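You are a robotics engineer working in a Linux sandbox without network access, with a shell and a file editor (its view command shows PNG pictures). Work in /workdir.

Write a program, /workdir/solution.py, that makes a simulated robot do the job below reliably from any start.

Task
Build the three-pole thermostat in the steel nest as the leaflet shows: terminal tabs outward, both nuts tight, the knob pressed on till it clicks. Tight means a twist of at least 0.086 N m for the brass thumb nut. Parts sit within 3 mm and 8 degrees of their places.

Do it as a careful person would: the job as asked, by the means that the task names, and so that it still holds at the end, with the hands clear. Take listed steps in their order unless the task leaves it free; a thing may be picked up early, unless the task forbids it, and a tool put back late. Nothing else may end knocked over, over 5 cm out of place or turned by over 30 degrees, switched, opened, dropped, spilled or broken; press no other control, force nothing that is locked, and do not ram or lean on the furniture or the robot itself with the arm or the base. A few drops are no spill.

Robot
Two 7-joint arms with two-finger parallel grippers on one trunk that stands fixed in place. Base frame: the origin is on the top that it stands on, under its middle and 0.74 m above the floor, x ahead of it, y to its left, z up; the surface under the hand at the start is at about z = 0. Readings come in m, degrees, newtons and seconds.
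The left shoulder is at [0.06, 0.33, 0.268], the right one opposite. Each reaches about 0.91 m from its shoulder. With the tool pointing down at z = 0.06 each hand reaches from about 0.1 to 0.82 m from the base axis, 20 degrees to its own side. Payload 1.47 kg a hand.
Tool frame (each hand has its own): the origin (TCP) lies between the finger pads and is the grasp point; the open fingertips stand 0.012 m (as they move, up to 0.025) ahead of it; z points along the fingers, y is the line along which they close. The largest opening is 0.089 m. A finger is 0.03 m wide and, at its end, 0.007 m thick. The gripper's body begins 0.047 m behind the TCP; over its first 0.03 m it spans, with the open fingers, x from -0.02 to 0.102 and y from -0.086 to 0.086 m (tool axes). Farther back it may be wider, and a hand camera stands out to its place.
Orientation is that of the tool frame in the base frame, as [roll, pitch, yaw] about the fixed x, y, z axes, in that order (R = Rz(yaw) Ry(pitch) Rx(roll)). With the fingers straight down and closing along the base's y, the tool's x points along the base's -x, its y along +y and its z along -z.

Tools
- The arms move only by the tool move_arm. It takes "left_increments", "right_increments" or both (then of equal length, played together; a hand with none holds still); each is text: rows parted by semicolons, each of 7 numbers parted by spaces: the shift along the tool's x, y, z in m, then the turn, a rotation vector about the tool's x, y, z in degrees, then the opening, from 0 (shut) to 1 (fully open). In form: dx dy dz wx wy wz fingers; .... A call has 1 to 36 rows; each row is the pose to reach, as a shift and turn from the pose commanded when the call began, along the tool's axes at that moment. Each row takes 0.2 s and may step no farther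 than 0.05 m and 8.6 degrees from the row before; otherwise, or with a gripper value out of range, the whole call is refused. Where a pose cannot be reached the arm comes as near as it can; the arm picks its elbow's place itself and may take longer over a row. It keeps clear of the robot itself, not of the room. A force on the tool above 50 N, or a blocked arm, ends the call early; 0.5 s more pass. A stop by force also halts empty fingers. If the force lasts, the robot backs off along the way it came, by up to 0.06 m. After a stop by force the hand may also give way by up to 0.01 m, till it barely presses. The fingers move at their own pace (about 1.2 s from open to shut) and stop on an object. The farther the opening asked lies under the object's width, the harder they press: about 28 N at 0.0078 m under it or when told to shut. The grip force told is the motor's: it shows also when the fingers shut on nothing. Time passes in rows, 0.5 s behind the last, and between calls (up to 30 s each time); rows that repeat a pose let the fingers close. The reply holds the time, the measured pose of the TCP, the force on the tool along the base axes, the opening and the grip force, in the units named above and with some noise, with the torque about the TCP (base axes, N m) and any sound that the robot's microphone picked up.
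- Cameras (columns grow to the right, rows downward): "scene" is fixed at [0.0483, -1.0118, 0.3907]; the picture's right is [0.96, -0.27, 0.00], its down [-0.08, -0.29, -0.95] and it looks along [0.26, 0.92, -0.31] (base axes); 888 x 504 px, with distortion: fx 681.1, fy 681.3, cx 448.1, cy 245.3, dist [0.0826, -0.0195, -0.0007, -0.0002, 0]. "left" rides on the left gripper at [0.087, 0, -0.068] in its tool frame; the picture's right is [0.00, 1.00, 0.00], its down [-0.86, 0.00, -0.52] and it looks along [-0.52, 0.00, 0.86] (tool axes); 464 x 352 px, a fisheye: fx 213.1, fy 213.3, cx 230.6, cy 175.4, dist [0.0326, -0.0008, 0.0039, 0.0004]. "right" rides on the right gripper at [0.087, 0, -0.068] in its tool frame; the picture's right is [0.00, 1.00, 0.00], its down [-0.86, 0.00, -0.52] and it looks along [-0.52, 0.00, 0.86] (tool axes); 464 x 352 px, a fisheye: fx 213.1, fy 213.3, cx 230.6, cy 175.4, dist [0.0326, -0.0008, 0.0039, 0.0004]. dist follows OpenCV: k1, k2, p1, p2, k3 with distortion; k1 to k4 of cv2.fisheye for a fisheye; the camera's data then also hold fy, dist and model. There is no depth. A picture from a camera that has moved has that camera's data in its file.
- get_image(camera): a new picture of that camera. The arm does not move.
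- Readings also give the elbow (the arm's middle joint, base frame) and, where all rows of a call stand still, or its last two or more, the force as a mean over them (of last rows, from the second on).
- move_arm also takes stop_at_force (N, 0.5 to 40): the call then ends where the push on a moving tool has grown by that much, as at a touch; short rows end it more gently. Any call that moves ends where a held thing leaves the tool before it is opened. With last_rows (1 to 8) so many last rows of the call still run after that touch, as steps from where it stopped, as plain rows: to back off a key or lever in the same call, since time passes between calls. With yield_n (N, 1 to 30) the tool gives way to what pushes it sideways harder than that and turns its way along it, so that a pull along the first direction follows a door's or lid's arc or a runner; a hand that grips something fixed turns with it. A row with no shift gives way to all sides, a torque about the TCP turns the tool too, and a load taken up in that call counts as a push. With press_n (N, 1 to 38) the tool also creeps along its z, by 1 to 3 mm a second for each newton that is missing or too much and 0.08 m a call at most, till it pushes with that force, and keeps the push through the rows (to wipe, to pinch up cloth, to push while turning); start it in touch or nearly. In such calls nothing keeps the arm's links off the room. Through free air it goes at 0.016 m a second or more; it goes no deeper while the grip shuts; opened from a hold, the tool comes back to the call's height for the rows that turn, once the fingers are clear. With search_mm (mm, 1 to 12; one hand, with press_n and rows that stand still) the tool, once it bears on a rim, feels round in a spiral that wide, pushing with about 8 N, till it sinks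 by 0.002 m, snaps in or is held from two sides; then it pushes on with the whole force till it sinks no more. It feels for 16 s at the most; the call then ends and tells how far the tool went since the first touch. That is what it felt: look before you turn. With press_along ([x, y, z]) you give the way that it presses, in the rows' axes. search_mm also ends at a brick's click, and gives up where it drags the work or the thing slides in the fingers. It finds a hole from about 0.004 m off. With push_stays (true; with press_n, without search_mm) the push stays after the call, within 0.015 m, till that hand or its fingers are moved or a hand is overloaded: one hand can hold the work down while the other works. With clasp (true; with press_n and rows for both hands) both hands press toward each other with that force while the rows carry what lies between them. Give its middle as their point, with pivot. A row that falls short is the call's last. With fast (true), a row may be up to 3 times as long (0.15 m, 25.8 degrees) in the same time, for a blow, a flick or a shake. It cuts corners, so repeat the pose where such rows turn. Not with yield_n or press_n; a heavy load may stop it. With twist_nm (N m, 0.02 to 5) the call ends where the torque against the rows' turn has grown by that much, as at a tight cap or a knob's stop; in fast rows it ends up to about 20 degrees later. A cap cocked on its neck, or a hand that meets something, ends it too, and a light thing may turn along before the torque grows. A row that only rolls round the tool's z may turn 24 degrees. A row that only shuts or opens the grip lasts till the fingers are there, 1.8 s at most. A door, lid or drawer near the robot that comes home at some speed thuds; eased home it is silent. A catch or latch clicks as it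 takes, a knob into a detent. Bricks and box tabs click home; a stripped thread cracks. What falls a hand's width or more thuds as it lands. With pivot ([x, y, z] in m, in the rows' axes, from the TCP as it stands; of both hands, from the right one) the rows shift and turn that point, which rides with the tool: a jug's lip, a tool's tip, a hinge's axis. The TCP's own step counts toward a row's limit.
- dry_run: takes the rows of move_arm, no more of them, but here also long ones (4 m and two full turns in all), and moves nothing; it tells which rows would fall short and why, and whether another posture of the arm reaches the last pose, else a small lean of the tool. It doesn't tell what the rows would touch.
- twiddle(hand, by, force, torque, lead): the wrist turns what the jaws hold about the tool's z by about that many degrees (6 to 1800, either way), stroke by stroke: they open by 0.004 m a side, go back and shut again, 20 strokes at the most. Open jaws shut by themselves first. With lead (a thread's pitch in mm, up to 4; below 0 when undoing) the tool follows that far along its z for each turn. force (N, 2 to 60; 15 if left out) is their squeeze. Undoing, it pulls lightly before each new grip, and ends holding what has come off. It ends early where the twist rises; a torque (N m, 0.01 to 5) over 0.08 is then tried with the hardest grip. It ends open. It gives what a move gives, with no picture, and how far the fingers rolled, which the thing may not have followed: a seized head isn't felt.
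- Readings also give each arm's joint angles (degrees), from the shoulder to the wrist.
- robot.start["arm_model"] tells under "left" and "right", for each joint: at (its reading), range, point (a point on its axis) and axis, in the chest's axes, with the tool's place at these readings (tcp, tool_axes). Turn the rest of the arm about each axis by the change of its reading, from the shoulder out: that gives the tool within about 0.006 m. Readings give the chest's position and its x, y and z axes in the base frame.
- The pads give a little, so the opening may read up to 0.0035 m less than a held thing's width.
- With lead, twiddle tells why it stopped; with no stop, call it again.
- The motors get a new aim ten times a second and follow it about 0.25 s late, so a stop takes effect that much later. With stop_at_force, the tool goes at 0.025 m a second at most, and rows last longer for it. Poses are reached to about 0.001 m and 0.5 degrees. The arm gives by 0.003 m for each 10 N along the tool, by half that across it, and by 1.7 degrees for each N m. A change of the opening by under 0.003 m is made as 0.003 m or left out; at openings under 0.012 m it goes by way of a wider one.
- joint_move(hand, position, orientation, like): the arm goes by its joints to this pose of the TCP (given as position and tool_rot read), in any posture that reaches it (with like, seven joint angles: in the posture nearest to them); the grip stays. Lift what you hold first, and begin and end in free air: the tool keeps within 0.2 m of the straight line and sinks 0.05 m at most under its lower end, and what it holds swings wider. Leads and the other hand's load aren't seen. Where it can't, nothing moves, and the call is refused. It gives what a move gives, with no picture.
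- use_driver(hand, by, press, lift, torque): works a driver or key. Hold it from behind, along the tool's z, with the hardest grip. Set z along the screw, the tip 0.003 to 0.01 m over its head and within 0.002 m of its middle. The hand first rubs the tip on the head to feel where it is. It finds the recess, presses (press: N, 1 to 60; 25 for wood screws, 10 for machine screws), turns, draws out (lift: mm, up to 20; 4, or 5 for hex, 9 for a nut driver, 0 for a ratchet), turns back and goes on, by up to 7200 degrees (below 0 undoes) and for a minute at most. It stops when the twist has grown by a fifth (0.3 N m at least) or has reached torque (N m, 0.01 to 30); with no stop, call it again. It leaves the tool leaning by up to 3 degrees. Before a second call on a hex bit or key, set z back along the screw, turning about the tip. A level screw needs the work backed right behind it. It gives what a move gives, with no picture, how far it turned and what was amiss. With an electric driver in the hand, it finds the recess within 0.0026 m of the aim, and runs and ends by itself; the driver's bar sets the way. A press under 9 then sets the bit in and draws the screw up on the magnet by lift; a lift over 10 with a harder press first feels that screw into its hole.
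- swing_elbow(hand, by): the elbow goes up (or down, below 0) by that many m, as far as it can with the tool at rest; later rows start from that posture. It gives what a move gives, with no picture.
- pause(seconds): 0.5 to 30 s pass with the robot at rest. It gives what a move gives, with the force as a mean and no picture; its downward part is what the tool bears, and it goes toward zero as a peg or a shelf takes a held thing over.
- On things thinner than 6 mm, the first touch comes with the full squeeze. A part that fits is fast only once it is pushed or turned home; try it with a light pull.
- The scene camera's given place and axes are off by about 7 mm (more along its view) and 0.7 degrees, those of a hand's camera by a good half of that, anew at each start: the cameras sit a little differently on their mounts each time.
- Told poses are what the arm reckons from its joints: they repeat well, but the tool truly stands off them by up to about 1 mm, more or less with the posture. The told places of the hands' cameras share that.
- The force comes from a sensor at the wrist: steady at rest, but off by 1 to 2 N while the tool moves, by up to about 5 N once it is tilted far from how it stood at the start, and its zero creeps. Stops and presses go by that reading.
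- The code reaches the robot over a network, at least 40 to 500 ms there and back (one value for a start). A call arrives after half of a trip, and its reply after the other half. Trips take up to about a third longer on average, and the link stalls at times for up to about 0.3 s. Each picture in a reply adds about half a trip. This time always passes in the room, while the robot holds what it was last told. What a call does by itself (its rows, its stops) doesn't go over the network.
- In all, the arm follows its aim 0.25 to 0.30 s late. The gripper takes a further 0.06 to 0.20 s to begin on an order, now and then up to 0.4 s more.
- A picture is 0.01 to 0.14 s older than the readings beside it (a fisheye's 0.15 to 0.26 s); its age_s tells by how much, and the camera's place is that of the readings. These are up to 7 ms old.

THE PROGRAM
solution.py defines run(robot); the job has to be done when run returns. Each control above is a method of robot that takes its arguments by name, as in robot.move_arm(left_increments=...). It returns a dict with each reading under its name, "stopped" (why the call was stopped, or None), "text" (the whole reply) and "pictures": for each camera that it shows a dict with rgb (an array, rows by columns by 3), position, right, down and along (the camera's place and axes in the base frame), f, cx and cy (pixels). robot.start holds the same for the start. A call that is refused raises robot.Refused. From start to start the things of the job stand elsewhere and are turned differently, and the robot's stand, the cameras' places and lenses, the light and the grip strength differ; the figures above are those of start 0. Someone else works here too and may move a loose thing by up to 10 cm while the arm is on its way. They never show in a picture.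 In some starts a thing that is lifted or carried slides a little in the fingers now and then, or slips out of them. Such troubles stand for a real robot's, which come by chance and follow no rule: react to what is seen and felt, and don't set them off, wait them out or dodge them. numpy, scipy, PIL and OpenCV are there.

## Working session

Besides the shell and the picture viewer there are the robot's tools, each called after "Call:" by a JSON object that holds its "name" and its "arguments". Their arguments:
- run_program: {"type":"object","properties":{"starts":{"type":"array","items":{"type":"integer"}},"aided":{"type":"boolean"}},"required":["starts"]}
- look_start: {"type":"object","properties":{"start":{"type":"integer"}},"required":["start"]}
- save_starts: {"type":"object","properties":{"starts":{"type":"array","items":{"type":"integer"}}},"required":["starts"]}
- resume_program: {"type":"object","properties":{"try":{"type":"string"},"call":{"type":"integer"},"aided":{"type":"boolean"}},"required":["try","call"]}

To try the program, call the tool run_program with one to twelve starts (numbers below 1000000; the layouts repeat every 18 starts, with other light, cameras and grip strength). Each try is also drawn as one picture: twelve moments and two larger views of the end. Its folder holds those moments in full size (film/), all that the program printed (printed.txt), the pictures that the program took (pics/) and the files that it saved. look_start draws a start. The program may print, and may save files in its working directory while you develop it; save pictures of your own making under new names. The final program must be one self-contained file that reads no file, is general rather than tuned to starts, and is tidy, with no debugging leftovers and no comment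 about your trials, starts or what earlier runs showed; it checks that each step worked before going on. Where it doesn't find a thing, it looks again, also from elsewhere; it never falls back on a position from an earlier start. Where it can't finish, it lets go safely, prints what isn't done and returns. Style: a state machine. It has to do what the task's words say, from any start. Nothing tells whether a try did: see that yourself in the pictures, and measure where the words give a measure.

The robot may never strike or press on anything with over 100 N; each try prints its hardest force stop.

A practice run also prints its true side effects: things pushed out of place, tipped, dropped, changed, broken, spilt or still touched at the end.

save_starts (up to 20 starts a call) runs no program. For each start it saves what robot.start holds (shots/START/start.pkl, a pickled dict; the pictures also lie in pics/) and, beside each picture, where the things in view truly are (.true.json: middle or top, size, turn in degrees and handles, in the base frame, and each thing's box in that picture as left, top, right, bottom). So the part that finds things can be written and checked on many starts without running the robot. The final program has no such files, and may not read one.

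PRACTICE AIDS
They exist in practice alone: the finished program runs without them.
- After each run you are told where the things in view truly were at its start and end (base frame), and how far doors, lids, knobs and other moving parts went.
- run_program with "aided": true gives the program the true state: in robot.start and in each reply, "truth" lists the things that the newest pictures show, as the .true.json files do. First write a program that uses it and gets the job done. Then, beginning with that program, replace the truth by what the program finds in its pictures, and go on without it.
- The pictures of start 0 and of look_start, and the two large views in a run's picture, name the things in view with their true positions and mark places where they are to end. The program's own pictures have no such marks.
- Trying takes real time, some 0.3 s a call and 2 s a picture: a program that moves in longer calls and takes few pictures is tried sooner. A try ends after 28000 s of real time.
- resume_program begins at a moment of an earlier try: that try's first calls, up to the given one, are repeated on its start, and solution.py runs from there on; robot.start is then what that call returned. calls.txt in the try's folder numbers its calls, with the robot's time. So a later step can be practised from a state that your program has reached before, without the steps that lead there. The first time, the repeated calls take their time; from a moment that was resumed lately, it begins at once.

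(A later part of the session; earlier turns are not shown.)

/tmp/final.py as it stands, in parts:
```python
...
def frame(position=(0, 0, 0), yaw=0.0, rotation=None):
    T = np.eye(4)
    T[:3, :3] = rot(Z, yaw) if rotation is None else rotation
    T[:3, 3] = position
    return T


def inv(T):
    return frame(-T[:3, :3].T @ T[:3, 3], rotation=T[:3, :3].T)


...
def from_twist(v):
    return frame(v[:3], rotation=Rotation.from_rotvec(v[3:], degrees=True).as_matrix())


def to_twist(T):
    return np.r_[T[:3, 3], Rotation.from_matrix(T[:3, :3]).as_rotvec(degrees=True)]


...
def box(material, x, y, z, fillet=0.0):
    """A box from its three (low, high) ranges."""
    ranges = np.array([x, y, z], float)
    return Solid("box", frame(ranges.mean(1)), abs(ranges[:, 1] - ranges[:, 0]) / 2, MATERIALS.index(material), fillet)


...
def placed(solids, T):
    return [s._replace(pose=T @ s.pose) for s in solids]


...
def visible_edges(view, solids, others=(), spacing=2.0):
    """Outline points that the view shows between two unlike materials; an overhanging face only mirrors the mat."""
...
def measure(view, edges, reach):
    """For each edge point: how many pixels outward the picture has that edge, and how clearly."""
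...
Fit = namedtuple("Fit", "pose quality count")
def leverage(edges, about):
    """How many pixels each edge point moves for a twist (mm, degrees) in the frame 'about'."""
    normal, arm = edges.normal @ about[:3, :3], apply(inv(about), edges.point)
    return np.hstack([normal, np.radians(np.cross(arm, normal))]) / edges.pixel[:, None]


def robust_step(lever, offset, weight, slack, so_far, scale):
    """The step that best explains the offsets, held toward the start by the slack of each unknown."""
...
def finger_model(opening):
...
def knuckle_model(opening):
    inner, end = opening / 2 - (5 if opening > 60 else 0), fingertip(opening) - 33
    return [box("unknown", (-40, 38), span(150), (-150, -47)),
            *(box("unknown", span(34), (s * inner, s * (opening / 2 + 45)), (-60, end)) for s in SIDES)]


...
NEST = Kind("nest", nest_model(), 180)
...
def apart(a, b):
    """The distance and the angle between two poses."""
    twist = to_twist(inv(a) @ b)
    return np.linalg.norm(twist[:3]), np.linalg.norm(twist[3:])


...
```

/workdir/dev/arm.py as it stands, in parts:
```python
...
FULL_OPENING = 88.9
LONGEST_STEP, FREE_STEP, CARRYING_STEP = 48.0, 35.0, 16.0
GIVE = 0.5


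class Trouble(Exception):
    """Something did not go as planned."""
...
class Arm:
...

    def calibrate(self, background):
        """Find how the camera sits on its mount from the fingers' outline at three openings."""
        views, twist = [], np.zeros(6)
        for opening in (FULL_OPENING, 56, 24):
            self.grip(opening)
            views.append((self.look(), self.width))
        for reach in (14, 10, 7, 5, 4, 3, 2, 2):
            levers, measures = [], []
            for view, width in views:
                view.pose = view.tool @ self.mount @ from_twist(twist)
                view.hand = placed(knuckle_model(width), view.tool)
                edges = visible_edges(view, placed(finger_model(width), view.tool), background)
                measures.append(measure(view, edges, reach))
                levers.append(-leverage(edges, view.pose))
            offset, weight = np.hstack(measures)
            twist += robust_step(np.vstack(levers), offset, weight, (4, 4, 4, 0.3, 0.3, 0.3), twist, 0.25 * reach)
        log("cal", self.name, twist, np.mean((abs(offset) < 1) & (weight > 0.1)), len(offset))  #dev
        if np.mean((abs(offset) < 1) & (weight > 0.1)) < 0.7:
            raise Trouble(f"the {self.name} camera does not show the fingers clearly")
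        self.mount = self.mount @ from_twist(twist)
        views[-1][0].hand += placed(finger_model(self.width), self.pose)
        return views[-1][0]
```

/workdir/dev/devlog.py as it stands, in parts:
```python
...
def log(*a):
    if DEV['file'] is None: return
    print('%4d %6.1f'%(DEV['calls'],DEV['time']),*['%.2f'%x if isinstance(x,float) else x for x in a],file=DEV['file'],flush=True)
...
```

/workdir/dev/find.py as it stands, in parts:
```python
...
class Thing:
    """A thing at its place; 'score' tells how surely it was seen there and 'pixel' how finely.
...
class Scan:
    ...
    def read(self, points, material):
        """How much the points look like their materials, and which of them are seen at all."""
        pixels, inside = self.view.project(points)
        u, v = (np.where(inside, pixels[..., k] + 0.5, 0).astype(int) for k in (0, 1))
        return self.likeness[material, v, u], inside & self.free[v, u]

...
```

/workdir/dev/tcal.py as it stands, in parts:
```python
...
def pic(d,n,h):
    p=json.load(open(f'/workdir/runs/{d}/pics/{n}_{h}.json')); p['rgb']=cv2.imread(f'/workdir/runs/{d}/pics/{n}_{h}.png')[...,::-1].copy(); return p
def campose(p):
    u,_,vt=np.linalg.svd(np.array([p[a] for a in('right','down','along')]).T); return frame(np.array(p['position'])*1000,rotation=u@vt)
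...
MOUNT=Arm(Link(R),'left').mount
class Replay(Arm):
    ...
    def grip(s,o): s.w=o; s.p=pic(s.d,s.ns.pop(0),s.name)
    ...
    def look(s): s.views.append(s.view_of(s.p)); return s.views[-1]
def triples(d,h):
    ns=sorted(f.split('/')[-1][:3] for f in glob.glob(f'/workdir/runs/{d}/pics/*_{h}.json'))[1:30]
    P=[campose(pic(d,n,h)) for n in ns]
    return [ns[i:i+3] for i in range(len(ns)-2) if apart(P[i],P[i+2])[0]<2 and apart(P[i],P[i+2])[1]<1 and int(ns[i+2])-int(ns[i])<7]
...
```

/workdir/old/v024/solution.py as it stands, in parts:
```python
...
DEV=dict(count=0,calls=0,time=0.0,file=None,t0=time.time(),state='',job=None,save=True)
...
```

```bash
cd /workdir/dev; cat job.py
```

```text
from bench import *
from collections import Counter
from contextlib import suppress

MOST_TRIES = {"orient": 5, "search": 44, "approach": 20, "align": 14, "insert": 7, "check": 8, "tighten": 4, "click": 4,
              "inspect": 22, "recover": 12}
HOVER, PADS_GIVE = 12.0, 4.3
PECKING_RADII = (1.1, 1.8, 0.8, 2.4)
NUT_TORQUE, NUT_LEVEL, THREAD_PITCH, LEAST_RUN, LONGEST_RUN = 0.14, 5.5, 0.8, 1950, 3300
KNOB_PUSHES = (12, 21, 29, 36, 42, 47)


class Job:
    """The state machine: each state is a method that returns the next one."""

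    def __init__(self, robot):
        self.link = Link(robot)
        self.arms = [Arm(self.link, name) for name in ("left", "right")]
        self.bench, self.todo, self.tries = Bench(self.arms), list(STEPS), Counter()
        self.overviews = [(arm, arm.view_of(arm.first_picture)) for arm in self.arms]
        self.uncalibrated, self.arm, self.plan = list(self.arms), self.arms[0], None
        self.hints, self.offset, self.seat, self.source = [], frame(), frame(), frame()
        self.mishaps, self.given_up = 0, False

    def run(self, state):
        while state:
            self.tries[state.__name__] += 1
            if self.tries[state.__name__] > MOST_TRIES.get(state.__name__, np.inf):
                state = self.report if self.given_up else self.give_up
            log("==", state.__name__, self.todo[0].name if self.todo else "")  #dev
            DEV["state"] = state.__name__  #dev
            try:
                state = state()
            except Trouble as trouble:
                print(f"{state.__name__}: {trouble}")
                log("TROUBLE", trouble)  #dev
                state = self.recover

    @property
    def step(self):
        return self.todo[0]

    def park(self, arm):
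        if not arm.parked:
            self.bench.space(arm, travelling=True).travel(arm.chain.forward(arm.rest), FULL_OPENING)
            arm.parked = True

    def bring(self, arm, goal, opening):
        """Clear the other arm away and take this one to the goal."""
        self.park(self.bench.other(arm))
        self.arm = arm
        self.bench.shunned.append((arm, goal))
        self.bench.space(arm, travelling=True).travel(goal, opening)
        self.bench.shunned.pop()

    def orient(self):
        """Find the nest and the leaflet, whose side tells which way round the thermostat is built."""
        views = [view for _, view in self.overviews]
        nest = find_nest(views)
        layout = nest and find_leaflet(views, nest)
        if layout:
            self.bench.lay_out(*layout)
            return self.calibrate
        for arm in self.arms:
            arm.turn_wrist(-40 * np.sign(arm.rest[6]))
            self.overviews.append((arm, arm.look()))
        return self.orient

    def calibrate(self):
        """Measure a camera's mount from the fingers' outline against the bright nest."""
        bench, nest = self.bench, self.bench.nest
        arm = min(self.uncalibrated, key=lambda arm: np.linalg.norm(arm.pose[:3, 3] - nest.place))
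        self.bring(arm, bench.over_nest(arm, 250), FULL_OPENING)
        view, mount = arm.look(), arm.mount
        if len(self.uncalibrated) == 2:
            seen = (find_nest([view]) or nest).pose
            nest.pose = seen @ frame(yaw=180 * (apart(seen, nest.pose)[1] > 90))
            bench.take_in(arm, view)
        self.bring(arm, bench.over_nest(arm, 50), FULL_OPENING)
        bench.shunned.append((arm, arm.aim))
        close_view = arm.calibrate(nest.solids)
        views = [view for owner, view in self.overviews if owner is arm] + [view, close_view]
        for view in views:
            view.pose = view.tool @ arm.mount
        found = fit(views[-2:], NEST.solids, nest.pose, (5, 5, 0.01, 0.01, 0.01, 2))
        log("nest", to_twist(inv(nest.pose) @ found.pose), found.quality)  #dev
        if found.quality < 0.5:
            arm.mount = mount
            raise Trouble("the nest is not where it was seen")
        nest.pose = found.pose
        if len(self.uncalibrated) == 2:
            bench.loose = []
        for view in views[:-1]:
            bench.take_in(arm, view)
        self.uncalibrated.remove(arm)
        bench.shunned.clear()
        return self.calibrate if self.uncalibrated else self.choose

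    def choose(self):
        """Plan how to fetch the next part."""
        if self.given_up or not self.todo:
            return self.withdraw
        bench = self.bench
        log(show(bench.loose))  #dev
        if is_near(bench.nest.place, bench.suspects, NEST_RADIUS):
            return self.inspect
        crowding = [thing for thing in bench.parts if bench.from_nest(thing.place) < NEST_RADIUS
                    and (thing.fallen or thing.kind in (BRACKET, NUT, KNOB))]
        due = [thing for thing in bench.parts if thing.kind is self.step.kind]
        self.plan = bench.plan(self.step, crowding) or bench.plan(self.step, due)
        if due and not self.plan:
            bench.shunned.clear()
        return self.approach if self.plan else self.inspect if bench.suspects else self.search

    def search(self):
        """Look at the nearest stretch of the bench that has not been seen well; now and then begin afresh."""
        bench = self.bench
        if self.tries["search"] % 15 == 0:
            self.hints, bench.inspected = [], []
        self.hints = self.hints or bench.expect(self.step.kind)
        spot, height = bench.next_spot(self.hints)
        viewpoint = bench.viewpoint(spot, height, 7.0 * self.tries["search"])
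        log("search", spot, height, viewpoint is not None)  #dev
        if viewpoint:
            self.bring(*viewpoint, FULL_OPENING)
            view = self.arm.look()
            bench.take_in(self.arm, view)
            bench.add_suspects(self.arm, view, self.step.kind)
            bench.suspects.sort(key=lambda place: -min(np.linalg.norm(place - hint) for hint in self.hints))
            log("suspects", np.round(bench.suspects).tolist())  #dev
        return self.choose

    def inspect(self):
        """Look at a doubtful place from three sides, to learn what is there and how it lies."""
        bench, spot, views = self.bench, self.bench.suspects.pop(), []
        nearest = max(65, 1.6 * self.step.kind.reach)
        bench.inspected.append(spot)
        for _ in range(8):
            viewpoint = len(views) < 3 and bench.close_up(spot, nearest, [view.eye for view in views])
            if not viewpoint:
                break
            with suppress(NoWay):
                self.bring(*viewpoint, FULL_OPENING)
                views.append(self.arm.look())
                bench.take_in(self.arm, views[-1])
        bench.study(spot, self.step.kind, views)
        return self.choose

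    def doubt(self, thing):
        """Have the place of a thing inspected next."""
        self.bench.suspects.append(np.array([*thing.middle[:2], max(0, thing.cloud[:, 2].min())]))
        return self.inspect

    def approach(self):
        """Hover over the part and look at it from near by."""
        plan, arm, bench = self.plan, self.plan.arm, self.bench
        tool = plan.thing.pose @ plan.hold
        rise = max(plan.thing.cloud[:, 2].max() + 25, 52) - lowest(placed(hand_volume(plan.opening), tool))
        log("plan", arm.name, show([plan.thing]), plan.grip and plan.grip[1:], plan.opening, "cost", plan.cost, plan.turn, to_twist(plan.goal), "leans", *[np.degrees(np.arctan2(T[2, 0], -T[2, 2])).round() for T in (tool, plan.goal @ plan.hold)])  #dev
        self.bring(arm, drawn_back(tool, rise), plan.opening)
        if plan.thing.fallen:
            self.source = plan.goal
            if not bench.still_lies(plan.thing, arm.look()):
                return self.doubt(plan.thing)
            return self.grasp if plan.grip else self.drag
        thing = bench.take_in(arm, arm.look(), plan.thing)
        log("shown", show([thing] if thing else []), thing and getattr(thing, "info", None))  #dev
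        if not thing:
            self.hints = [plan.thing.place, *(self.hints or bench.expect(self.step.kind))]
            bench.forget(plan.thing.place, 130)
            return self.doubt(plan.thing) if bench.is_upset(plan.thing.place, 25) else self.choose
        if not bench.is_clear(thing):
            return self.doubt(thing)
        self.plan, self.source = bench.plan(self.step, [thing]), thing.pose
        if not self.plan:
            return self.choose
        distance, angle = apart(thing.pose @ self.plan.hold, tool)
        if self.plan.arm is not arm or distance > 12 or angle > 20:
            return self.approach
        return self.grasp if self.plan.grip else self.drag

    def miss(self, kind, place):
        """Note that a part has gone astray near this place."""
        self.bench.upset(kind, place * (1, 1, 0))
        self.hints = []

    def drag(self):
        """Draw a part out of a place that is too cramped to grip it there."""
        plan, arm = self.plan, self.arm
        arm.feel(raised(plan.thing.pose @ plan.hold, -3), 3, step=3)
        arm.follow(line(arm.aim, frame(plan.goal[:3, 3] - plan.thing.place) @ arm.aim, 2.5), press_n=3)
        arm.aim = arm.pose
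        self.bench.shunned.append((arm, arm.aim))
        arm.go(raised(arm.aim, 50))
        self.bench.take_away(plan.thing)
        self.miss(plan.thing.kind, plan.thing.place)
        return self.doubt(Thing(plan.thing.kind, plan.goal))

    def grasp(self):
        plan, arm = self.plan, self.arm
        tool = plan.thing.pose @ plan.hold
        arm.opening = plan.opening
        arm.go(drawn_back(tool, max(0, (arm.aim - tool)[2, 3])))
        depth = plan.thing.cloud[:, 2].max() - lowest(placed(hand_volume(plan.opening), tool))
        arm.go(drawn_back(tool, max(0, depth) + 4))
        blocked = arm.feel(tool, 9, step=3) and apart(arm.pose, tool)[0] > 2.5
        if not blocked:
            arm.grip(0)
        log("width", arm.width, "tool off", to_twist(inv(tool) @ arm.pose))  #dev
        if blocked or not -min(PADS_GIVE, 0.3 * plan.grip.width + 0.5) < arm.width - plan.grip.width < 2:
            self.bench.shunned.append((arm, tool))
            self.bench.take_away(plan.thing)
            self.miss(plan.thing.kind, plan.thing.place)
            raise Trouble(f"the fingers did not get hold of the {plan.thing.kind.name}")
        aside = (inv(arm.pose) @ plan.thing.pose - inv(plan.hold))[:3, 3] * (1, 0, 1)
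        arm.load = Thing(plan.thing.kind, frame(aside) @ inv(plan.hold))
        self.bench.take_away(plan.thing)
        self.mishaps = 0
        return self.carry

    def locate_load(self, view):
        arm = self.arm
        held = find_load(view, arm.load, arm.width, solids_of(self.bench.assembly + self.bench.loose))
        log("held", to_twist(inv(view.tool) @ held.pose @ inv(arm.load.pose)), held.quality, held.count)  #dev
        if held.quality > 0.35:
            arm.load.pose = inv(view.tool) @ held.pose

    def carry(self):
        arm, plan = self.arm, self.plan
        self.bring(arm, raised(plan.goal @ inv(arm.load.pose), 50 if plan.turn is None else self.step.entry + HOVER), 0)
        self.make_sure_of_load()
        return self.set_down if plan.turn is None else self.align

    @property
    def holding(self):
        return self.arm.load and self.arm.width > self.plan.grip.width - PADS_GIVE - 0.5

    def make_sure_of_load(self):
        if not self.holding:
            raise Trouble(f"the {self.arm.load.kind.name} has left the fingers")

    def locate_seat(self, view, part_pose):
        base = self.bench.fitted(self.step.base)[0]
        self.offset = self.bench.register(view, base, placed(self.step.kind.solids, part_pose))
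        self.seat = self.offset @ base.pose @ self.step.seat @ frame(yaw=self.plan.turn)

    def align(self):
        """See how the part sits in the fingers and where its seat is, and bring the one over the other."""
        arm, step = self.arm, self.step
        view = arm.look()
        self.make_sure_of_load()
        self.locate_load(view)
        self.locate_seat(view, view.tool @ arm.load.pose)
        error = to_twist(inv(self.seat) @ view.tool @ arm.load.pose)
        log("correction", error)  #dev
        if np.linalg.norm(error[:2]) < 2.5 and np.linalg.norm(error[3:]) < 2:
            return self.insert
        arm.go(raised(self.seat @ inv(arm.load.pose), step.entry + HOVER))
        return self.align

    def height_of_load(self):
        return (inv(self.seat) @ self.arm.pose @ self.arm.load.pose)[2, 3]

    def touch(self, aside):
        """Lift the part a little and lower it, shifted aside, till it bears; returns its height over the seat."""
        arm, height = self.arm, self.height_of_load()
        tool, lift = self.seat @ inv(arm.load.pose) @ frame(aside), np.clip(self.step.entry + HOVER - height, 0, 5)
        arm.move([raised(arm.aim, lift), raised(tool, height + lift)])
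        lifted = self.height_of_load() - height  #dev
        arm.feel(raised(tool, -10), 6)
        first = self.height_of_load()  #dev
        height = (inv(self.seat) @ arm.press(8) @ arm.load.pose)[2, 3]
        log("touch", aside[:2], "lift %.1f: %.1f %.1f %.1f" % (lifted, first, height, self.height_of_load()), "off", (inv(self.seat) @ arm.pose @ arm.load.pose)[:2, 3], "F", arm.force)  #dev
        self.make_sure_of_load()
        return height

    def insert(self):
        """Lower the part into its seat; while it lands on the rim, try again a little to each side."""
        arm, step, attempt = self.arm, self.step, self.tries["insert"] - 1
        self.link.sounds.clear()
        if step.kind in (TERMINAL, BRIDGE, NUT):
            slide = self.touch(3 * (-1) ** attempt * Y) - step.entry
            arm.load.pose = frame(slide * Z) @ arm.load.pose
        ring = rot(Z, np.array([0, 120, 240, 60, 180, 300]) + 30 * attempt) @ X * PECKING_RADII[attempt % 4]
        for aside in (np.zeros(3), *ring):
            if self.touch(aside) < step.short + min(3.0, (step.entry - step.short) / 2):
                return self.tighten if step.kind is NUT else self.release
        arm.go(raised(arm.aim, step.entry + HOVER - self.height_of_load()))
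        if attempt == 2:
            return self.put_aside
        return self.align

    def turn_nut(self, way, **options):
        """Twiddle one way till something stops it; returns what that was and how far the fingers rolled.
        Each run begins at a level where the fingers clear the bracket and still reach a nut that is right down."""
        arm, grip, stopped, rolled = self.arm, self.step.grip, None, 0.0
        level = self.bench.seat(self.step)[2, 3] + NUT_LEVEL + fingertip(grip.width)
        while not stopped and rolled < LONGEST_RUN:
            arm.grip(grip.width + self.step.release)
            arm.aim = arm.pose
            arm.go(raised(arm.aim, level - arm.aim[2, 3]))
            log("level", arm.pose[2, 3] - level)  #dev
            stopped = arm.use("twiddle", by=1800 * way, lead=THREAD_PITCH * way, **options)
            rolled += max(abs(self.link.latest.get("fingers rolled", 0)), 100)
        arm.opening = arm.width
        log("rolled", rolled)  #dev
        return stopped or "", rolled

    def tighten(self):
        """Run the nut down its thread till the wrist feels the torque; undo one that binds or does not take."""
        arm, plan = self.arm, self.plan
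        arm.load = None
        stopped, rolled = self.turn_nut(1, torque=NUT_TORQUE)
        if "torque" in stopped and rolled > LEAST_RUN:
            return self.release
        if "come off" not in self.turn_nut(-1)[0]:
            return self.tighten
        arm.grip(0)
        if arm.feel(raised(arm.aim, HOVER + 2), 4):
            return self.tighten
        arm.load = Thing(NUT, inv(plan.hold))
        self.plan = plan._replace(turn=plan.turn + yaw_of(inv(self.seat) @ arm.pose @ arm.load.pose))
        return self.turn_over if "torque" not in stopped and self.bench.is_upset(self.source[:3, 3]) else self.align

    def turn_over(self):
        """A nut that has fallen and does not take lies on its other face, which looks the same."""
        self.arm.load.pose, self.source = self.arm.load.pose @ OTHER_FACE, self.source @ OTHER_FACE
        self.plan = self.plan._replace(goal=self.plan.goal @ OTHER_FACE, hold=inv(self.arm.load.pose))
        return self.put_aside

    def release(self):
        arm, step = self.arm, self.step
        arm.grip(self.plan.grip.width + step.release)
        arm.load = None
        arm.go(raised(arm.aim, step.kind.height - self.plan.grip.tip + 12))
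        return self.click if step.kind is KNOB else self.check

    def click(self):
        """Press on the knob with shut fingers, harder and harder, till it snaps home."""
        arm = self.arm
        top = self.seat @ self.plan.hold
        top[:3, 3] = apply(self.seat, (0, 0, KNOB.height + fingertip(0)))
        arm.opening = 0
        arm.go(raised(top, 12))
        arm.grip(0)
        zero = arm.force
        arm.feel(raised(top, -6), 4)
        for push in KNOB_PUSHES:
            force = arm.force - zero
            shift = frame((force[0] / 3.5, force[1] / 3.5, (force[2] - push - 3 * self.tries["click"] + 3) / 2.6))
            if self.link.heard("snap") or arm.follow(line(arm.aim, shift @ arm.aim, 1.5) + [shift @ arm.aim] * 2):
                break
            log("push", push, arm.force - zero, (arm.pose - top)[:3, 3])  #dev
        arm.go(raised(arm.aim, 45))
        arm.opening = 60
        arm.go(raised(top, 18))
        return self.check if self.link.heard("snap") else self.click

    def check(self):
        """See that the part sits in its seat; in doubt look again from elsewhere, then take it up anew."""
        arm, step, bench = self.arm, self.step, self.bench
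        view = arm.look()
        self.locate_seat(view, self.seat)
        others = placed(solids_of(bench.assembly), self.offset)
        found = max((fit([view], step.kind.solids, raised(self.seat, height), (0.4, 0.4, 2, 1, 1, 2), others,
                         reaches=(5, 3, 2, 2)) for height in (0, 3, 6)), key=lambda found: found.quality)
        log("seated", to_twist(inv(self.seat) @ found.pose), found.quality, found.count)  #dev
        if found.quality > 0.45 and abs((inv(self.seat) @ found.pose)[2, 3]) < min(3.2, 0.55 * step.entry):
            return self.go_on
        log("NOT SEATED")  #dev
        if self.tries["check"] % 2 or step.kind in (NUT, KNOB):
            arm.go(raised(arm.aim, max(10, 118 - arm.aim[2, 3])))
            arm.turn_wrist(-35 * np.sign(arm.joints[6]))
            return self.check
        if found.quality < 0.45:
            self.miss(step.kind, self.seat[:3, 3])
            raise Trouble(f"the {step.kind.name} is not in its seat")
        self.plan = self.plan._replace(thing=Thing(step.kind, found.pose), opening=self.plan.grip.width + step.release)
        return self.grasp

    def go_on(self):
        """Count the part to the assembly and turn to the next step."""
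        step, bench = self.todo.pop(0), self.bench
        bench.assembly.append(Thing(step.kind, bench.seat(step)))
        bench.shunned.clear()
        bench.suspects.clear()
        self.tries.clear()
        self.hints = []
        return self.choose

    def put_aside(self):
        """Change the plan so that the held part goes to a free place, or else back to where it was taken."""
        self.bench.shunned.append((self.arm, self.plan.goal @ self.plan.hold))
        goal = next(self.bench.free_places(self.plan, self.source[:3, :3]), self.source)
        self.plan = self.plan._replace(goal=goal, turn=None)
        return self.carry

    def set_down(self):
        """Put the part on a free place, to be taken anew."""
        arm, plan = self.arm, self.plan
        tool = plan.goal @ inv(arm.load.pose)
        arm.feel(raised(tool, HOVER + 3), 6, step=5)
        arm.feel(raised(tool, -5), 5)
        if (arm.pose - tool)[2, 3] > 9 and self.mishaps < 5:
            self.bench.forget(plan.goal[:3, 3], 2 * arm.load.kind.radius + 30)
            raise Trouble(f"the place for the {arm.load.kind.name} is not free")
        arm.grip(plan.opening)
        thing, arm.load = Thing(arm.load.kind, plan.goal), None
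        thing.fallen = thing.kind.settled([thing.pose])[0] > 0
        if not thing.fallen:
            thing.pose = frame(thing.place * (1, 1, 0) + Z * thing.cloud[:, 2].min(), yaw_of(thing.pose))
        if plan.thing.fallen or thing.fallen:
            self.miss(thing.kind, thing.place)
        self.bench.loose.append(thing)
        return self.doubt(thing) if thing.fallen else self.choose

    def recover(self):
        """With a part in the fingers try again, then put it aside, then put it down; else let go and survey."""
        arm = self.arm
        if not self.bench.assembly:
            return self.report if self.given_up else self.orient
        if self.holding:
            self.mishaps += 1
            arm.grip(0)
            if self.mishaps < 5:
                self.bench.space(arm, travelling=True).lift(LEVELS[1])
                return self.carry if self.mishaps == 1 else self.put_aside
            held = arm.aim @ arm.load.pose
            self.plan = self.plan._replace(goal=arm.load.kind.resting(held[:3, 3] * (1, 1, 0), held[:3, :3]))
            return self.set_down
        if arm.load:
            self.miss(arm.load.kind, arm.pose[:3, 3])
            self.bench.shunned.clear()
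            arm.load = None
        arm.grip(arm.width + 5)
        self.bench.space(arm, travelling=True).lift(LEVELS[2])
        arm.grip(FULL_OPENING)
        if self.given_up or not self.todo:
            return self.withdraw
        return self.calibrate if self.uncalibrated else self.survey

    def survey(self):
        """Look at what has happened. The capsule only lies in its seat, so a falling part may have knocked it out."""
        bench, view = self.bench, self.arm.look()
        over_nest = bench.from_nest(view.tool[:3, 3]) < NEST_RADIUS + 40
        if over_nest and bench.assembly[-1].kind is CAPSULE and not bench.stays_seated(view):
            self.miss(CAPSULE, bench.assembly.pop().place)
            self.todo.insert(0, step_for(CAPSULE))
        bench.take_in(self.arm, view)
        bench.add_suspects(self.arm, view, self.step.kind)
        log("suspects", np.round(bench.suspects).tolist())  #dev
        return self.choose

    def give_up(self):
        self.given_up, self.mishaps = True, 1
        self.tries = Counter(recover=6)
        return self.recover

    def withdraw(self):
        self.park(self.arm)
        return self.report

    def report(self):
        print("Not done: " + ", ".join(step.name for step in self.todo) if self.todo else "The thermostat is built.")


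def run(robot):
    DEV["file"] = open("log.txt", "w")  #dev
    job = Job(robot)
    DEV["job"] = job  #dev
    job.run(job.orient)
```

```bash
cd /workdir/dev; python - <<'E'
s=open('arm.py').read()
old=s[s.index("    def calibrate(self, background):"):]
new='''    def fit_mount(self, views, background, shift):
        """Move the camera on its mount, from a first shift, till the fingers' outline lies on the pictures' edges."""
        twist = np.array([*shift, 0, 0, 0], float)
        for reach in (14, 10, 7, 5, 4, 3, 2, 2):
            levers, measures = [], []
            for view, width in views:
                view.pose = view.tool @ self.mount @ from_twist(twist)
                view.hand = placed(knuckle_model(width), view.tool)
                edges = visible_edges(view, placed(finger_model(width), view.tool), background)
                measures.append(measure(view, edges, reach))
                levers.append(-leverage(edges, view.pose))
            offset, weight = np.hstack(measures)
            twist += robust_step(np.vstack(levers), offset, weight, (4, 4, 4, 0.3, 0.3, 0.3), twist, 0.25 * reach)
        matched = (abs(offset) < 1) & (weight > 0.1)
        log("cal", self.name, shift, twist.round(2), matched.mean().round(2), len(offset))  #dev
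        return Fit(self.mount @ from_twist(twist), matched.mean(), matched.sum())

    def calibrate(self, background):
        """Find how the camera sits on its mount from the fingers' outline at three openings."""
        views, fits = [], []
        for opening in (FULL_OPENING, 56, 24):
            self.grip(opening)
            views.append((self.look(), self.width))
        for shift in MOUNT_SHIFTS:
            fits.append(self.fit_mount(views, background, shift))
            if fits[-1].quality > 0.85:
                break
        best = max(fits, key=lambda found: found.quality)
        if best.quality < 0.7:
            raise Trouble(f"the {self.name} camera does not show the fingers clearly")
        self.mount = best.pose
        views[-1][0].hand += placed(finger_model(self.width), self.pose)
        return views[-1][0]
'''
s=s.replace(old,new)
s=s.replace("GIVE = 0.5\n","GIVE = 0.5\nMOUNT_SHIFTS = [np.zeros(3)] + [side * shift for shift in (6 * X, 6 * Y, 9 * Z) for side in (1, -1)]\n")
open('arm.py','w').write(s)
E
OMP_NUM_THREADS=1 python tcal.py 063_start330 left 380 -150 2>&1 | cut -c1-150; cat /workdir/runs/063_start330/printed.txt | head -20; head -c 600 /workdir/shots/330/pics/000_left.true.json
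```

```text
   0    0.0 cal left [0. 0. 0.] [ 1.31  5.36  9.12  0.02 -0.27  0.58] 0.27 557
   0    0.0 cal left [6. 0. 0.] [ 9.42 -3.03 -1.22 -0.21  0.03 -0.62] 0.98 491
['013', '016', '018'] ok
   0    0.0 cal left [0. 0. 0.] [ 1.36  2.23 14.73  0.08 -0.16  0.85] 0.23 582
   0    0.0 cal left [6. 0. 0.] [ 9.46 -3.02 -1.21 -0.23  0.   -0.61] 0.96 499
['030', '033', '035'] ok
   0    0.0 cal left [0. 0. 0.] [ 4.83  4.13  0.79 -0.08 -0.13  0.12] 0.19 515
   0    0.0 cal left [6. 0. 0.] [ 9.39 -3.01 -1.23 -0.2   0.04 -0.61] 1.00 502
['051', '054', '056'] ok
   0    0.0 cal left [0. 0. 0.] [ 0.84  5.72  5.1  -0.14 -0.11 -0.42] 0.19 519
   0    0.0 cal left [6. 0. 0.] [ 9.57 -2.71 -2.07 -0.03 -0.01 -0.55] 0.99 496
['068', '071', '073'] ok
   0    0.0 cal left [0. 0. 0.] [ 3.37  5.78  4.83 -0.02  0.03 -0.2 ] 0.10 519
   0    0.0 cal left [6. 0. 0.] [ 9.56 -2.58 -2.03  0.05 -0.   -0.56] 0.96 479
['085', '088', '090'] ok
   0    0.0 cal left [0. 0. 0.] [ 1.49  0.79 13.51  0.21 -0.23 -0.34] 0.16 531
   0    0.0 cal left [6. 0. 0.] [ 9.37 -2.81 -1.29 -0.12  0.04 -0.64] 0.91 471
['102', '104', '107'] ok
calibrate: the left camera does not show the fingers clearly
calibrate: the left camera does not show the fingers clearly
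calibrate: the left camera does not show the fingers clearly
calibrate: the left camera does not show the fingers clearly
calibrate: the left camera does not show the fingers clearly
The thermostat is built.
{"time_s": 0.0, "things": [{"name": "ceramic switch body", "centre": [0.474, -0.125, 0.036], "size": [0.082, 0.054, 0.072], "yaw": 63.0, "tilt": 0, "foot_top_z": [0.0, 0.072], "box": [111, 64, 181, 120]}, {"name": "brass terminal", "centre": [0.227, 0.11, 0.013], "size": [0.01, 0.02, 0.018], "yaw": -131.0, "tilt": 0, "foot_top_z": [0.004, 0.022], "box": [288, -60, 308, -44]}, {"name": "brass terminal", "centre": [0.2, 0.075, 0.013], "size": [0.01, 0.02, 0.018], "yaw": -126.0, "tilt": 0, "foot_top_z": [0.004, 0.022], "box": [267, -77, 284, -62]}, {"name": "brass terminal", "centre": [0.174, 0.0
```

```bash
cd /workdir/dev; cat > tcal2.py <<'E'
import sys; sys.argv=sys.argv[:1]+sys.argv[1:]
from tcal import *
import time
DEV['file']=open('/dev/null','w')
rng=np.random.default_rng(int(sys.argv[1])); res=[]
for n in map(int,sys.argv[2:]):
    d=f'063_start{n}'
    for h in ('left','right'):
        ts=triples(d,h)
        if not ts: continue
        t=ts[0]; a=Replay(d,h,t); p=campose(pic(d,t[0],h))@inv(MOUNT)
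        nest=Thing(NEST,frame((p[0,3],p[1,3],0),-90))
        # background: a wide steel sheet stands in for the nest
        bg=[box('steel',(p[0,3]-150,p[0,3]+150),(p[1,3]-150,p[1,3]+150),(0,4))]
        try: a.calibrate(bg)
        except Trouble: print(d,h,'FAILED base'); continue
        true=a.mount; out=[]
        for k in range(4):
            e=rng.normal(size=3)*(4,4,7)
            class Rp(Replay):
                pose=property(lambda s:campose(s.p)@inv(MOUNT))
            b=Rp(d,h,t); b.mount=true@from_twist(np.r_[-e,0,0,0]); t0=time.time()
            try: b.calibrate(bg); r='%.1f'%apart(b.mount,true)[0]
            except Trouble: r='FAIL'
            out.append(f"{e.round().astype(int).tolist()}:{r}({time.time()-t0:.0f}s)")
        print(n,h,to_twist(inv(MOUNT)@true)[:3].round(1),*out,flush=True)
E
(OMP_NUM_THREADS=1 timeout 280 python tcal2.py 1 320 321 322 323 324 > /tmp/c1.txt 2>&1 &) ; OMP_NUM_THREADS=1 timeout 280 python tcal2.py 2 325 326 327 328 329 331 > /tmp/c2.txt 2>&1; sleep 3; cat /tmp/c1.txt /tmp/c2.txt | cut -c1-170
```

```text
320 left [-2.4  0.7  5.1] [1, 3, 2]:0.1(0s) [-5, 4, 3]:0.1(0s) [-2, 2, 3]:0.1(0s) [1, 0, 4]:0.1(0s)
Traceback (most recent call last):
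  File "/workdir/dev/tcal2.py", line 9, in <module>
    ts=triples(d,h)
  File "/workdir/dev/tcal.py", line 19, in triples
    P=[campose(pic(d,n,h)) for n in ns]
               ~~~^^^^^^^
  File "/workdir/dev/tcal.py", line 6, in pic
    p=json.load(open(f'/workdir/runs/{d}/pics/{n}_{h}.json')); p['rgb']=cv2.imread(f'/workdir/runs/{d}/pics/{n}_{h}.png')[...,::-1].copy(); return p
                ~~~~^^^^^^^^^^^^^^^^^^^^^^^^^^^^^^^^^^^^^^^^
FileNotFoundError: [Errno 2] No such file or directory: '/workdir/runs/063_start320/pics/101_right.json'
325 left [1.3 1.6 1.9] [1, -2, -3]:0.1(0s) [-10, 7, 8]:0.0(0s) [-1, 3, 2]:0.0(0s) [-2, 4, -2]:0.0(0s)
325 right [ 1.  -0.1  3.8] [-1, -3, 3]:0.2(0s) [0, 2, -4]:0.1(0s) [1, -4, 6]:0.2(0s) [1, 1, 3]:0.2(0s)
326 left [-1.4  2.9 -1.4] [-4, 3, 14]:0.5(0s) [-7, -7, -11]:0.5(0s) [3, 1, 8]:0.5(0s) [3, 1, 2]:0.4(0s)
326 right [ 7.7  4.6 -0.2] [-1, 3, -8]:0.0(0s) [-2, 1, 13]:0.1(0s) [-3, -4, -4]:0.1(0s) [4, -1, 9]:0.1(0s)
327 left [ 3.1 -3.6 -4.4] [-7, 5, 7]:0.1(0s) [-6, 1, 9]:0.0(0s) [0, 4, 17]:0.0(0s) [1, -1, -5]:0.1(0s)
327 right [-2.1  0.3  1.5] [3, -1, -1]:0.1(0s) [0, 3, -7]:0.1(0s) [-6, -10, 8]:0.2(0s) [0, 6, 0]:0.1(0s)
328 left [-2.4  0.3 -0.2] [-3, 2, -1]:0.3(0s) [-5, -4, 12]:0.2(0s) [1, 2, -2]:0.3(0s) [-3, 4, -1]:0.3(0s)
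328 right [-0.1 -4.3 -1.2] [-3, -1, -6]:0.2(0s) [1, 5, -6]:0.3(0s) [6, -3, 1]:0.2(0s) [-3, -1, 0]:0.2(0s)
329 left [-0.9 -0.6 -5.6] [-2, -3, -5]:0.1(0s) [-3, -6, -2]:0.2(0s) [2, 4, 5]:0.1(0s) [10, 1, -3]:0.1(0s)
329 right [ 1.6 -0.1 -1.7] [7, -4, 7]:0.2(0s) [-4, 1, -14]:0.3(0s) [4, -1, -7]:0.2(0s) [7, 3, 0]:0.2(0s)
331 left [ 4.1 -0.6  5.9] [-3, 0, -1]:0.0(0s) [3, 3, -5]:0.1(0s) [-2, -2, -9]:0.0(0s) [-2, 0, 5]:0.0(0s)
331 right [ 3.  -4.   5.5] [5, -3, 4]:0.2(0s) [-2, 8, 0]:0.1(0s) [2, -4, -6]:0.1(0s) [1, -2, 2]:0.1(0s)
```

```bash
cd /workdir/runs; ls 063_start323 | head; for n in 323 330; do echo == $n; cat 063_start$n/printed.txt | tail -5; grep -n -i "stop\|force" 063_start$n/calls.txt | grep -v "stop_at" | head -5; head -3 063_start$n/calls.txt | cut -c1-250; tail -22 063_start$n/calls.txt | cut -c1-160; done
```

```text
calls.txt
film
film.png
pics
printed.txt
solution.py
== 323
The thermostat is built.
1 5.7 s move_arm
2 9.3 s move_arm
3 13.0 s move_arm
429 1199.0 s get_image
430 1201.3 s move_arm
431 1206.0 s move_arm
432 1207.7 s move_arm
433 1208.9 s move_arm
434 1211.2 s move_arm
435 1212.7 s move_arm
436 1214.2 s move_arm
437 1215.7 s move_arm
438 1218.3 s move_arm
439 1220.2 s move_arm
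440 1222.2 s move_arm
441 1224.3 s move_arm
442 1226.3 s move_arm
443 1228.0 s move_arm
444 1229.4 s move_arm
445 1229.8 s get_image
446 1233.1 s move_arm
447 1235.7 s move_arm
448 1238.1 s move_arm
449 1240.6 s move_arm
450 1243.1 s move_arm
== 330
calibrate: the left camera does not show the fingers clearly
calibrate: the left camera does not show the fingers clearly
calibrate: the left camera does not show the fingers clearly
calibrate: the left camera does not show the fingers clearly
The thermostat is built.
1 5.3 s move_arm
2 8.5 s move_arm
3 10.6 s move_arm
509 1289.8 s move_arm
510 1292.7 s move_arm
511 1296.2 s move_arm
512 1296.4 s get_image
513 1298.5 s move_arm
514 1302.7 s move_arm
515 1304.3 s move_arm
516 1305.5 s move_arm
517 1307.2 s move_arm
518 1308.5 s move_arm
519 1309.9 s move_arm
520 1311.2 s move_arm
521 1314.0 s move_arm
522 1315.7 s move_arm
523 1317.7 s move_arm
524 1319.4 s move_arm
525 1321.0 s move_arm
526 1322.3 s move_arm
527 1322.5 s get_image
528 1326.9 s move_arm
529 1330.2 s move_arm
530 1333.6 s move_arm
```

```bash
cd /workdir/dev; python build.py; cat devlog.py | head -50; cat /tmp/sl.sh
```

```text
from kin import *
from vis import *
import pickle, time, builtins
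import cv2
np.set_printoptions(precision=2,suppress=True,linewidth=220,legacy='1.25')
DEV=dict(count=0,calls=0,time=0.0,file=None,t0=time.time(),state='',job=None,save=True)
def log(*a):
    if DEV['file'] is None: return
    print('%4d %6.1f'%(DEV['calls'],DEV['time']),*['%.2f'%x if isinstance(x,float) else x for x in a],file=DEV['file'],flush=True)
def guard():
    if DEV['file'] is not None and (time.time()-DEV['t0']>DEV.get('most',2700) or time.process_time()-DEV.get("cpu",0)>400): raise RuntimeError('practice time guard')
def log_call(link,control,args):
    guard()
    r=link.latest; DEV['calls']+=1; DEV['time']=r['time']
    DEV['cpu']=time.process_time()
    h=args.get('hand') or ('left' if 'left_increments' in args else 'right')
    extra=[l[:150] if DEV['calls']>60 else l for l in r['text'].split('\n') if l and not l.startswith(('left_','right_','chest','time','truth','left joints','right joints','stops so far','hardest press'))]
    opt={k:v for k,v in args.items() if not k.endswith('increments') and k not in('hand','position','orientation','like')}
    if control=='move_arm' and DEV.get('q') is not None and DEV['q'][0]==h and abs(np.array(r[h+'_joint angles'])-DEV['q'][1]).max()>25: log('      q',np.round(r[h+'_joint angles']))
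    b=DEV['job'].bench if DEV['job'] else None
    if b:
        a=b.arms[h=='right']; g=gaps(a.limbs(a.joints),b.furniture_cloud,50).min()
        if g<8: log('      near %.0f'%g,control,h,a.joints.round())
        if control=='joint_move' and abs(a.joints-args['like']).max()>8: log('      jm off',(a.joints-args['like']).round())
        DEV['jm']=DEV.get('jm',0)+(control=='joint_move')
    DEV['q']=h,np.array(r[h+'_joint angles'])
    if extra or opt: log('      ~',control,opt,'z %.1f'%(r[h+'_position'][2]*1000),'F',r[h+'_wrist_force'],'w %.1f'%(r[h+'_gripper_width']*1000),extra)
def pack(things): return [(t.kind.name,t.pose,t.score,t.pixel,t.fallen) for t in things]
def keep(view,arm,truth):
    DEV['count']+=1; DEV['calls']+=1
    if DEV['file'] is None or not DEV['save']: return
    b=DEV['job'].bench
    d=dict(view.__dict__); d['rgb']=cv2.imencode('.png',view.rgb.astype(np.uint8))[1]; d['hand']=[tuple(s) for s in view.hand]
    d.update(truth=truth,arm=arm.name,width=arm.width,load=pack([arm.load] if arm.load else []),assembly=pack(b.assembly),loose=pack(b.loose),
             furniture=[tuple(s) for s in b.furniture],other=[tuple(s) for s in b.other(arm).solids(b.other(arm).joints)])
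    name='%03d_%s'%(DEV['count'],DEV['state']); pickle.dump(d,open(name+'.pkl','wb')); log('      picture',name,'wall %.0f cpu %.0f'%(time.time()-DEV['t0'],time.process_time()))
    odd=[(t['name'].split()[-1][:4],np.round(np.array(t['centre'])*1000).astype(int).tolist(),t['tilt']) for t in truth or [] if t.get('tilt',0)>4 and t['name'].split()[-1] not in('leaflet',)]
    if odd and odd!=DEV.get('odd'): log('true tilted',odd)
    DEV['odd']=odd or DEV.get('odd')
    for t in truth or []:
        k=t['name'].split()[-1]; old=DEV.setdefault('first',{})
        if arm.load and k==arm.load.kind.name:
            P=view.tool@arm.load.pose; c=apply(P,(arm.load.kind.cloud.max(0)+arm.load.kind.cloud.min(0))/2); d=np.array(t['centre'])*1000-c
            if np.linalg.norm(d)<15: log('true load off',d@view.tool[:3,:3],'yaw',wrap(t['yaw']-yaw_of(P),arm.load.kind.period or 1e-6),'h',1000*(t['foot_top_z'][1]-t['foot_top_z'][0]))
def show(things): return ' '.join('%s(%.0f,%.0f,%.0f|%.2f)'%(t.kind.name[:4]+'*'*int(t.fallen),*t.place[:2],yaw_of(t.pose),t.score) for t in things)
#!/bin/bash
awk -v a=${2:-0} -v b=${3:-9999} '$1>=a && $1<=b' /workdir/runs/$1/log.txt | grep "studied\|TROUBLE\|DROP\|plan \|give_up\| rolled \|NOT SEATED\|width.*off\| lies \|== drag\|== set_down\|DONE${X:+\|$X}" | sed 's/array//; s/  */ /g; s/^ *\([0-9]*\) [0-9.]* /\1 /; s/stopped in row.*left the tool.*/LEFT TOOL/; s/ tool off.*//; s/, 0, 0.0, 0.0//; s/\(\.[0-9]\)[0-9]*\([] ,]\)/\1\2/g; s/, (\[.*//' | cut -c1-${W:-140}
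```

Call:
{"name": "run_program", "arguments": {"starts": [323,330]}}

```text
start 323: the program ran to its end; ended at 1244 s after 455 calls; force stops 0; side effects: none; picture: runs/065_start323/film.png
truly, at the start (base frame, m): ceramic switch body middle [0.388, 0.384, 0.036], turned 136.0 degrees; brass terminal middle [0.204, 0.105, 0.013], turned -108.0 degrees; brass terminal middle [0.193, 0.062, 0.013], turned -103.0 degrees; brass terminal middle [0.182, 0.019, 0.013], turned -98.0 degrees; brass terminal middle [0.249, 0.094, 0.013], turned -108.0 degrees; brass terminal middle [0.238, 0.051, 0.013], turned -103.0 degrees; brass terminal middle [0.227, 0.008, 0.013], turned -98.0 degrees; contact bridge middle [0.413, 0.186, 0.02], turned -62.0 degrees; contact bridge middle [0.432, 0.146, 0.02], turned -66.0 degrees; contact bridge middle [0.45, 0.106, 0.02], turned -70.0 degrees; pusher yoke middle [0.45, -0.448, 0.005], turned 131.0 degrees; sensor capsule middle [0.391, -0.294, 0.008], turned -91.0 degrees; spindle bracket middle [0.27, -0.292, 0.016], turned 26.0 degrees; brass thumb nut middle [0.271, -0.187, 0.005], turned -109.0 degrees; brass thumb nut middle [0.373, -0.164, 0.005], turned 69.0 degrees; dial knob middle [0.537, -0.066, 0.01], turned 7.0 degrees
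truly, at the end (base frame, m): ceramic switch body middle [0.38, -0.05, 0.048], turned 90.0 degrees; brass terminal middle [0.356, -0.05, 0.029], turned -90.0 degrees; brass terminal middle [0.355, -0.031, 0.029], turned -90.0 degrees; brass terminal middle [0.403, -0.03, 0.029], turned 90.0 degrees; brass terminal middle [0.403, -0.049, 0.029], turned 91.0 degrees; brass terminal middle [0.404, -0.068, 0.029], turned 90.0 degrees; brass terminal middle [0.356, -0.068, 0.029], turned -89.0 degrees; contact bridge middle [0.38, -0.068, 0.035], turned -90.0 degrees; contact bridge middle [0.38, -0.031, 0.035], turned -90.0 degrees; contact bridge middle [0.379, -0.049, 0.036], turned -90.0 degrees; pusher yoke middle [0.379, -0.049, 0.055], turned -89.0 degrees; sensor capsule middle [0.381, -0.049, 0.064], turned -90.0 degrees; spindle bracket middle [0.379, -0.049, 0.084], turned 90.0 degrees; brass thumb nut middle [0.38, -0.085, 0.081], turned -85.0 degrees; brass thumb nut middle [0.38, -0.015, 0.081], turned 26.0 degrees; dial knob middle [0.379, -0.049, 0.097], turned -7.0 degrees
The thermostat is built.

start 330: the program ran to its end; ended at 1231 s after 480 calls; force stops 0; side effects: none; picture: runs/065_start330/film.png
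truly, at the start (base frame, m): ceramic switch body middle [0.474, -0.125, 0.036], turned 63.0 degrees; brass terminal middle [0.227, 0.11, 0.013], turned -131.0 degrees; brass terminal middle [0.2, 0.075, 0.013], turned -126.0 degrees; brass terminal middle [0.174, 0.039, 0.013], turned -121.0 degrees; brass terminal middle [0.264, 0.083, 0.013], turned -131.0 degrees; brass terminal middle [0.237, 0.047, 0.013], turned -126.0 degrees; brass terminal middle [0.21, 0.012, 0.013], turned -121.0 degrees; contact bridge middle [0.4, 0.075, 0.02], turned -65.0 degrees; contact bridge middle [0.416, 0.034, 0.02], turned -69.0 degrees; contact bridge middle [0.432, -0.007, 0.02], turned -73.0 degrees; pusher yoke middle [0.527, -0.571, 0.005], turned 1.0 degrees; sensor capsule middle [0.503, -0.392, 0.008], turned -79.0 degrees; spindle bracket middle [0.173, -0.442, 0.016], turned 24.0 degrees; brass thumb nut middle [0.396, -0.264, 0.005], turned -45.0 degrees; brass thumb nut middle [0.293, -0.371, 0.005], turned -34.0 degrees; dial knob middle [0.34, -0.311, 0.01], turned 10.0 degrees
truly, at the end (base frame, m): ceramic switch body middle [0.38, -0.15, 0.048], turned 90.0 degrees; brass terminal middle [0.356, -0.131, 0.029], turned -89.0 degrees; brass terminal middle [0.356, -0.15, 0.029], turned -90.0 degrees; brass terminal middle [0.404, -0.168, 0.029], turned 90.0 degrees; brass terminal middle [0.357, -0.169, 0.029], turned -87.0 degrees; contact bridge middle [0.38, -0.13, 0.035], turned -90.0 degrees; contact bridge middle [0.38, -0.149, 0.036], turned -90.0 degrees; contact bridge middle [0.38, -0.168, 0.035], turned -90.0 degrees; pusher yoke middle [0.38, -0.15, 0.055], turned 90.0 degrees; sensor capsule middle [0.382, -0.15, 0.064], turned -90.0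 degrees; spindle bracket middle [0.381, -0.149, 0.084], turned 90.0 degrees; brass thumb nut middle [0.38, -0.185, 0.081], turned -11.0 degrees; brass thumb nut middle [0.38, -0.115, 0.081], turned -122.0 degrees; dial knob middle [0.381, -0.149, 0.097], turned -7.0 degrees
The thermostat is built.
```

```bash
cd /workdir/runs; for n in 323 330; do echo == $n; grep " cal \| push \|snap\|TROUBLE" 065_start$n/log.txt | sed 's/  */ /g' | cut -c1-170; done
```

```text
== 323
 16 34.6 cal right [0. 0. 0.] [-1.98 0.58 3.95 -0.12 -0.01 -0.18] 0.99 514
 37 83.0 cal left [0. 0. 0.] [ 1.87 1.61 -3.91 0.03 0.14 -0.41] 0.99 485
 444 1220.8 push 12 [-1.7 1.3 7.6] [ 0.44 -0.65 1.76]
 445 1222.8 push 21 [-3.7 5.4 17.3] [ 0.54 -0.85 1.66]
 446 1224.9 push 29 [-4. 5.5 25.1] [ 0.54 -0.85 1.46]
 447 1227.0 ~ move_arm {} z 131.0 F [-5.1, 5.4, 29.4] w 0.0 ['heard: snap']
 447 1227.0 push 36 [-5.1 5.8 30.4] [ 0.74 -0.55 0.56]
== 330
 14 26.8 cal left [0. 0. 0.] [ 0.6 8.4 11.14 -0.13 0.1 -0.08] 0.20 596
 14 26.8 cal left [6. 0. 0.] [ 8.98 -2.2 -1.09 -0.08 0.07 -0.51] 0.93 504
 35 69.0 cal right [0. 0. 0.] [ 2.94 0.2 -3.6 0.18 0.13 0.07] 1.00 482
 472 1216.7 push 12 [-0.5 -1.4 7.9] [ 0.81 -0.06 1.67]
 473 1218.6 ~ move_arm {} z 131.1 F [-5.0, -3.7, 18.2] w 0.0 ['heard: snap']
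 473 1218.6 push 21 [-5.2 -3.8 17.5] [ 1.31 -0.06 0.67]
```

```bash
cd /workdir/dev; python build.py final; python /tmp/lint.py /workdir/solution.py; cd /workdir; python -m py_compile solution.py && echo compiled; grep -c "#dev\|DEV\[\|pickle\|open(" solution.py; diff old/final063.py solution.py; cp solution.py old/final066.py; cp -r dev old/v066
```

```text
unused top []
unused methods []
unused attrs {'__doc__'}
undefined top shift
undefined top side
long [] lines 2391
['# Each material against the bench mat: log lightness, log red/green, log blue/green, then the spread of each.']
compiled
0
946a947
> MOUNT_SHIFTS = [np.zeros(3)] + [side * shift for shift in (6 * X, 6 * Y, 9 * Z) for side in (1, -1)]
1128,1133c1129,1131
<     def calibrate(self, background):
<         """Find how the camera sits on its mount from the fingers' outline at three openings."""
<         views, twist = [], np.zeros(6)
<         for opening in (FULL_OPENING, 56, 24):
<             self.grip(opening)
<             views.append((self.look(), self.width))
---
>     def fit_mount(self, views, background, shift):
>         """Move the camera on its mount, from a first shift, till the fingers' outline lies on the pictures' edges."""
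>         twist = np.array([*shift, 0, 0, 0], float)
1144c1142,1156
<         if np.mean((abs(offset) < 1) & (weight > 0.1)) < 0.7:
---
>         matched = (abs(offset) < 1) & (weight > 0.1)
>         return Fit(self.mount @ from_twist(twist), matched.mean(), matched.sum())
> 
>     def calibrate(self, background):
>         """Find how the camera sits on its mount from the fingers' outline at three openings."""
>         views, fits = [], []
>         for opening in (FULL_OPENING, 56, 24):
>             self.grip(opening)
>             views.append((self.look(), self.width))
>         for shift in MOUNT_SHIFTS:
>             fits.append(self.fit_mount(views, background, shift))
>             if fits[-1].quality > 0.85:
>                 break
>         best = max(fits, key=lambda found: found.quality)
>         if best.quality < 0.7:
1146c1158
<         self.mount = self.mount @ from_twist(twist)
---
>         self.mount = best.pose
```

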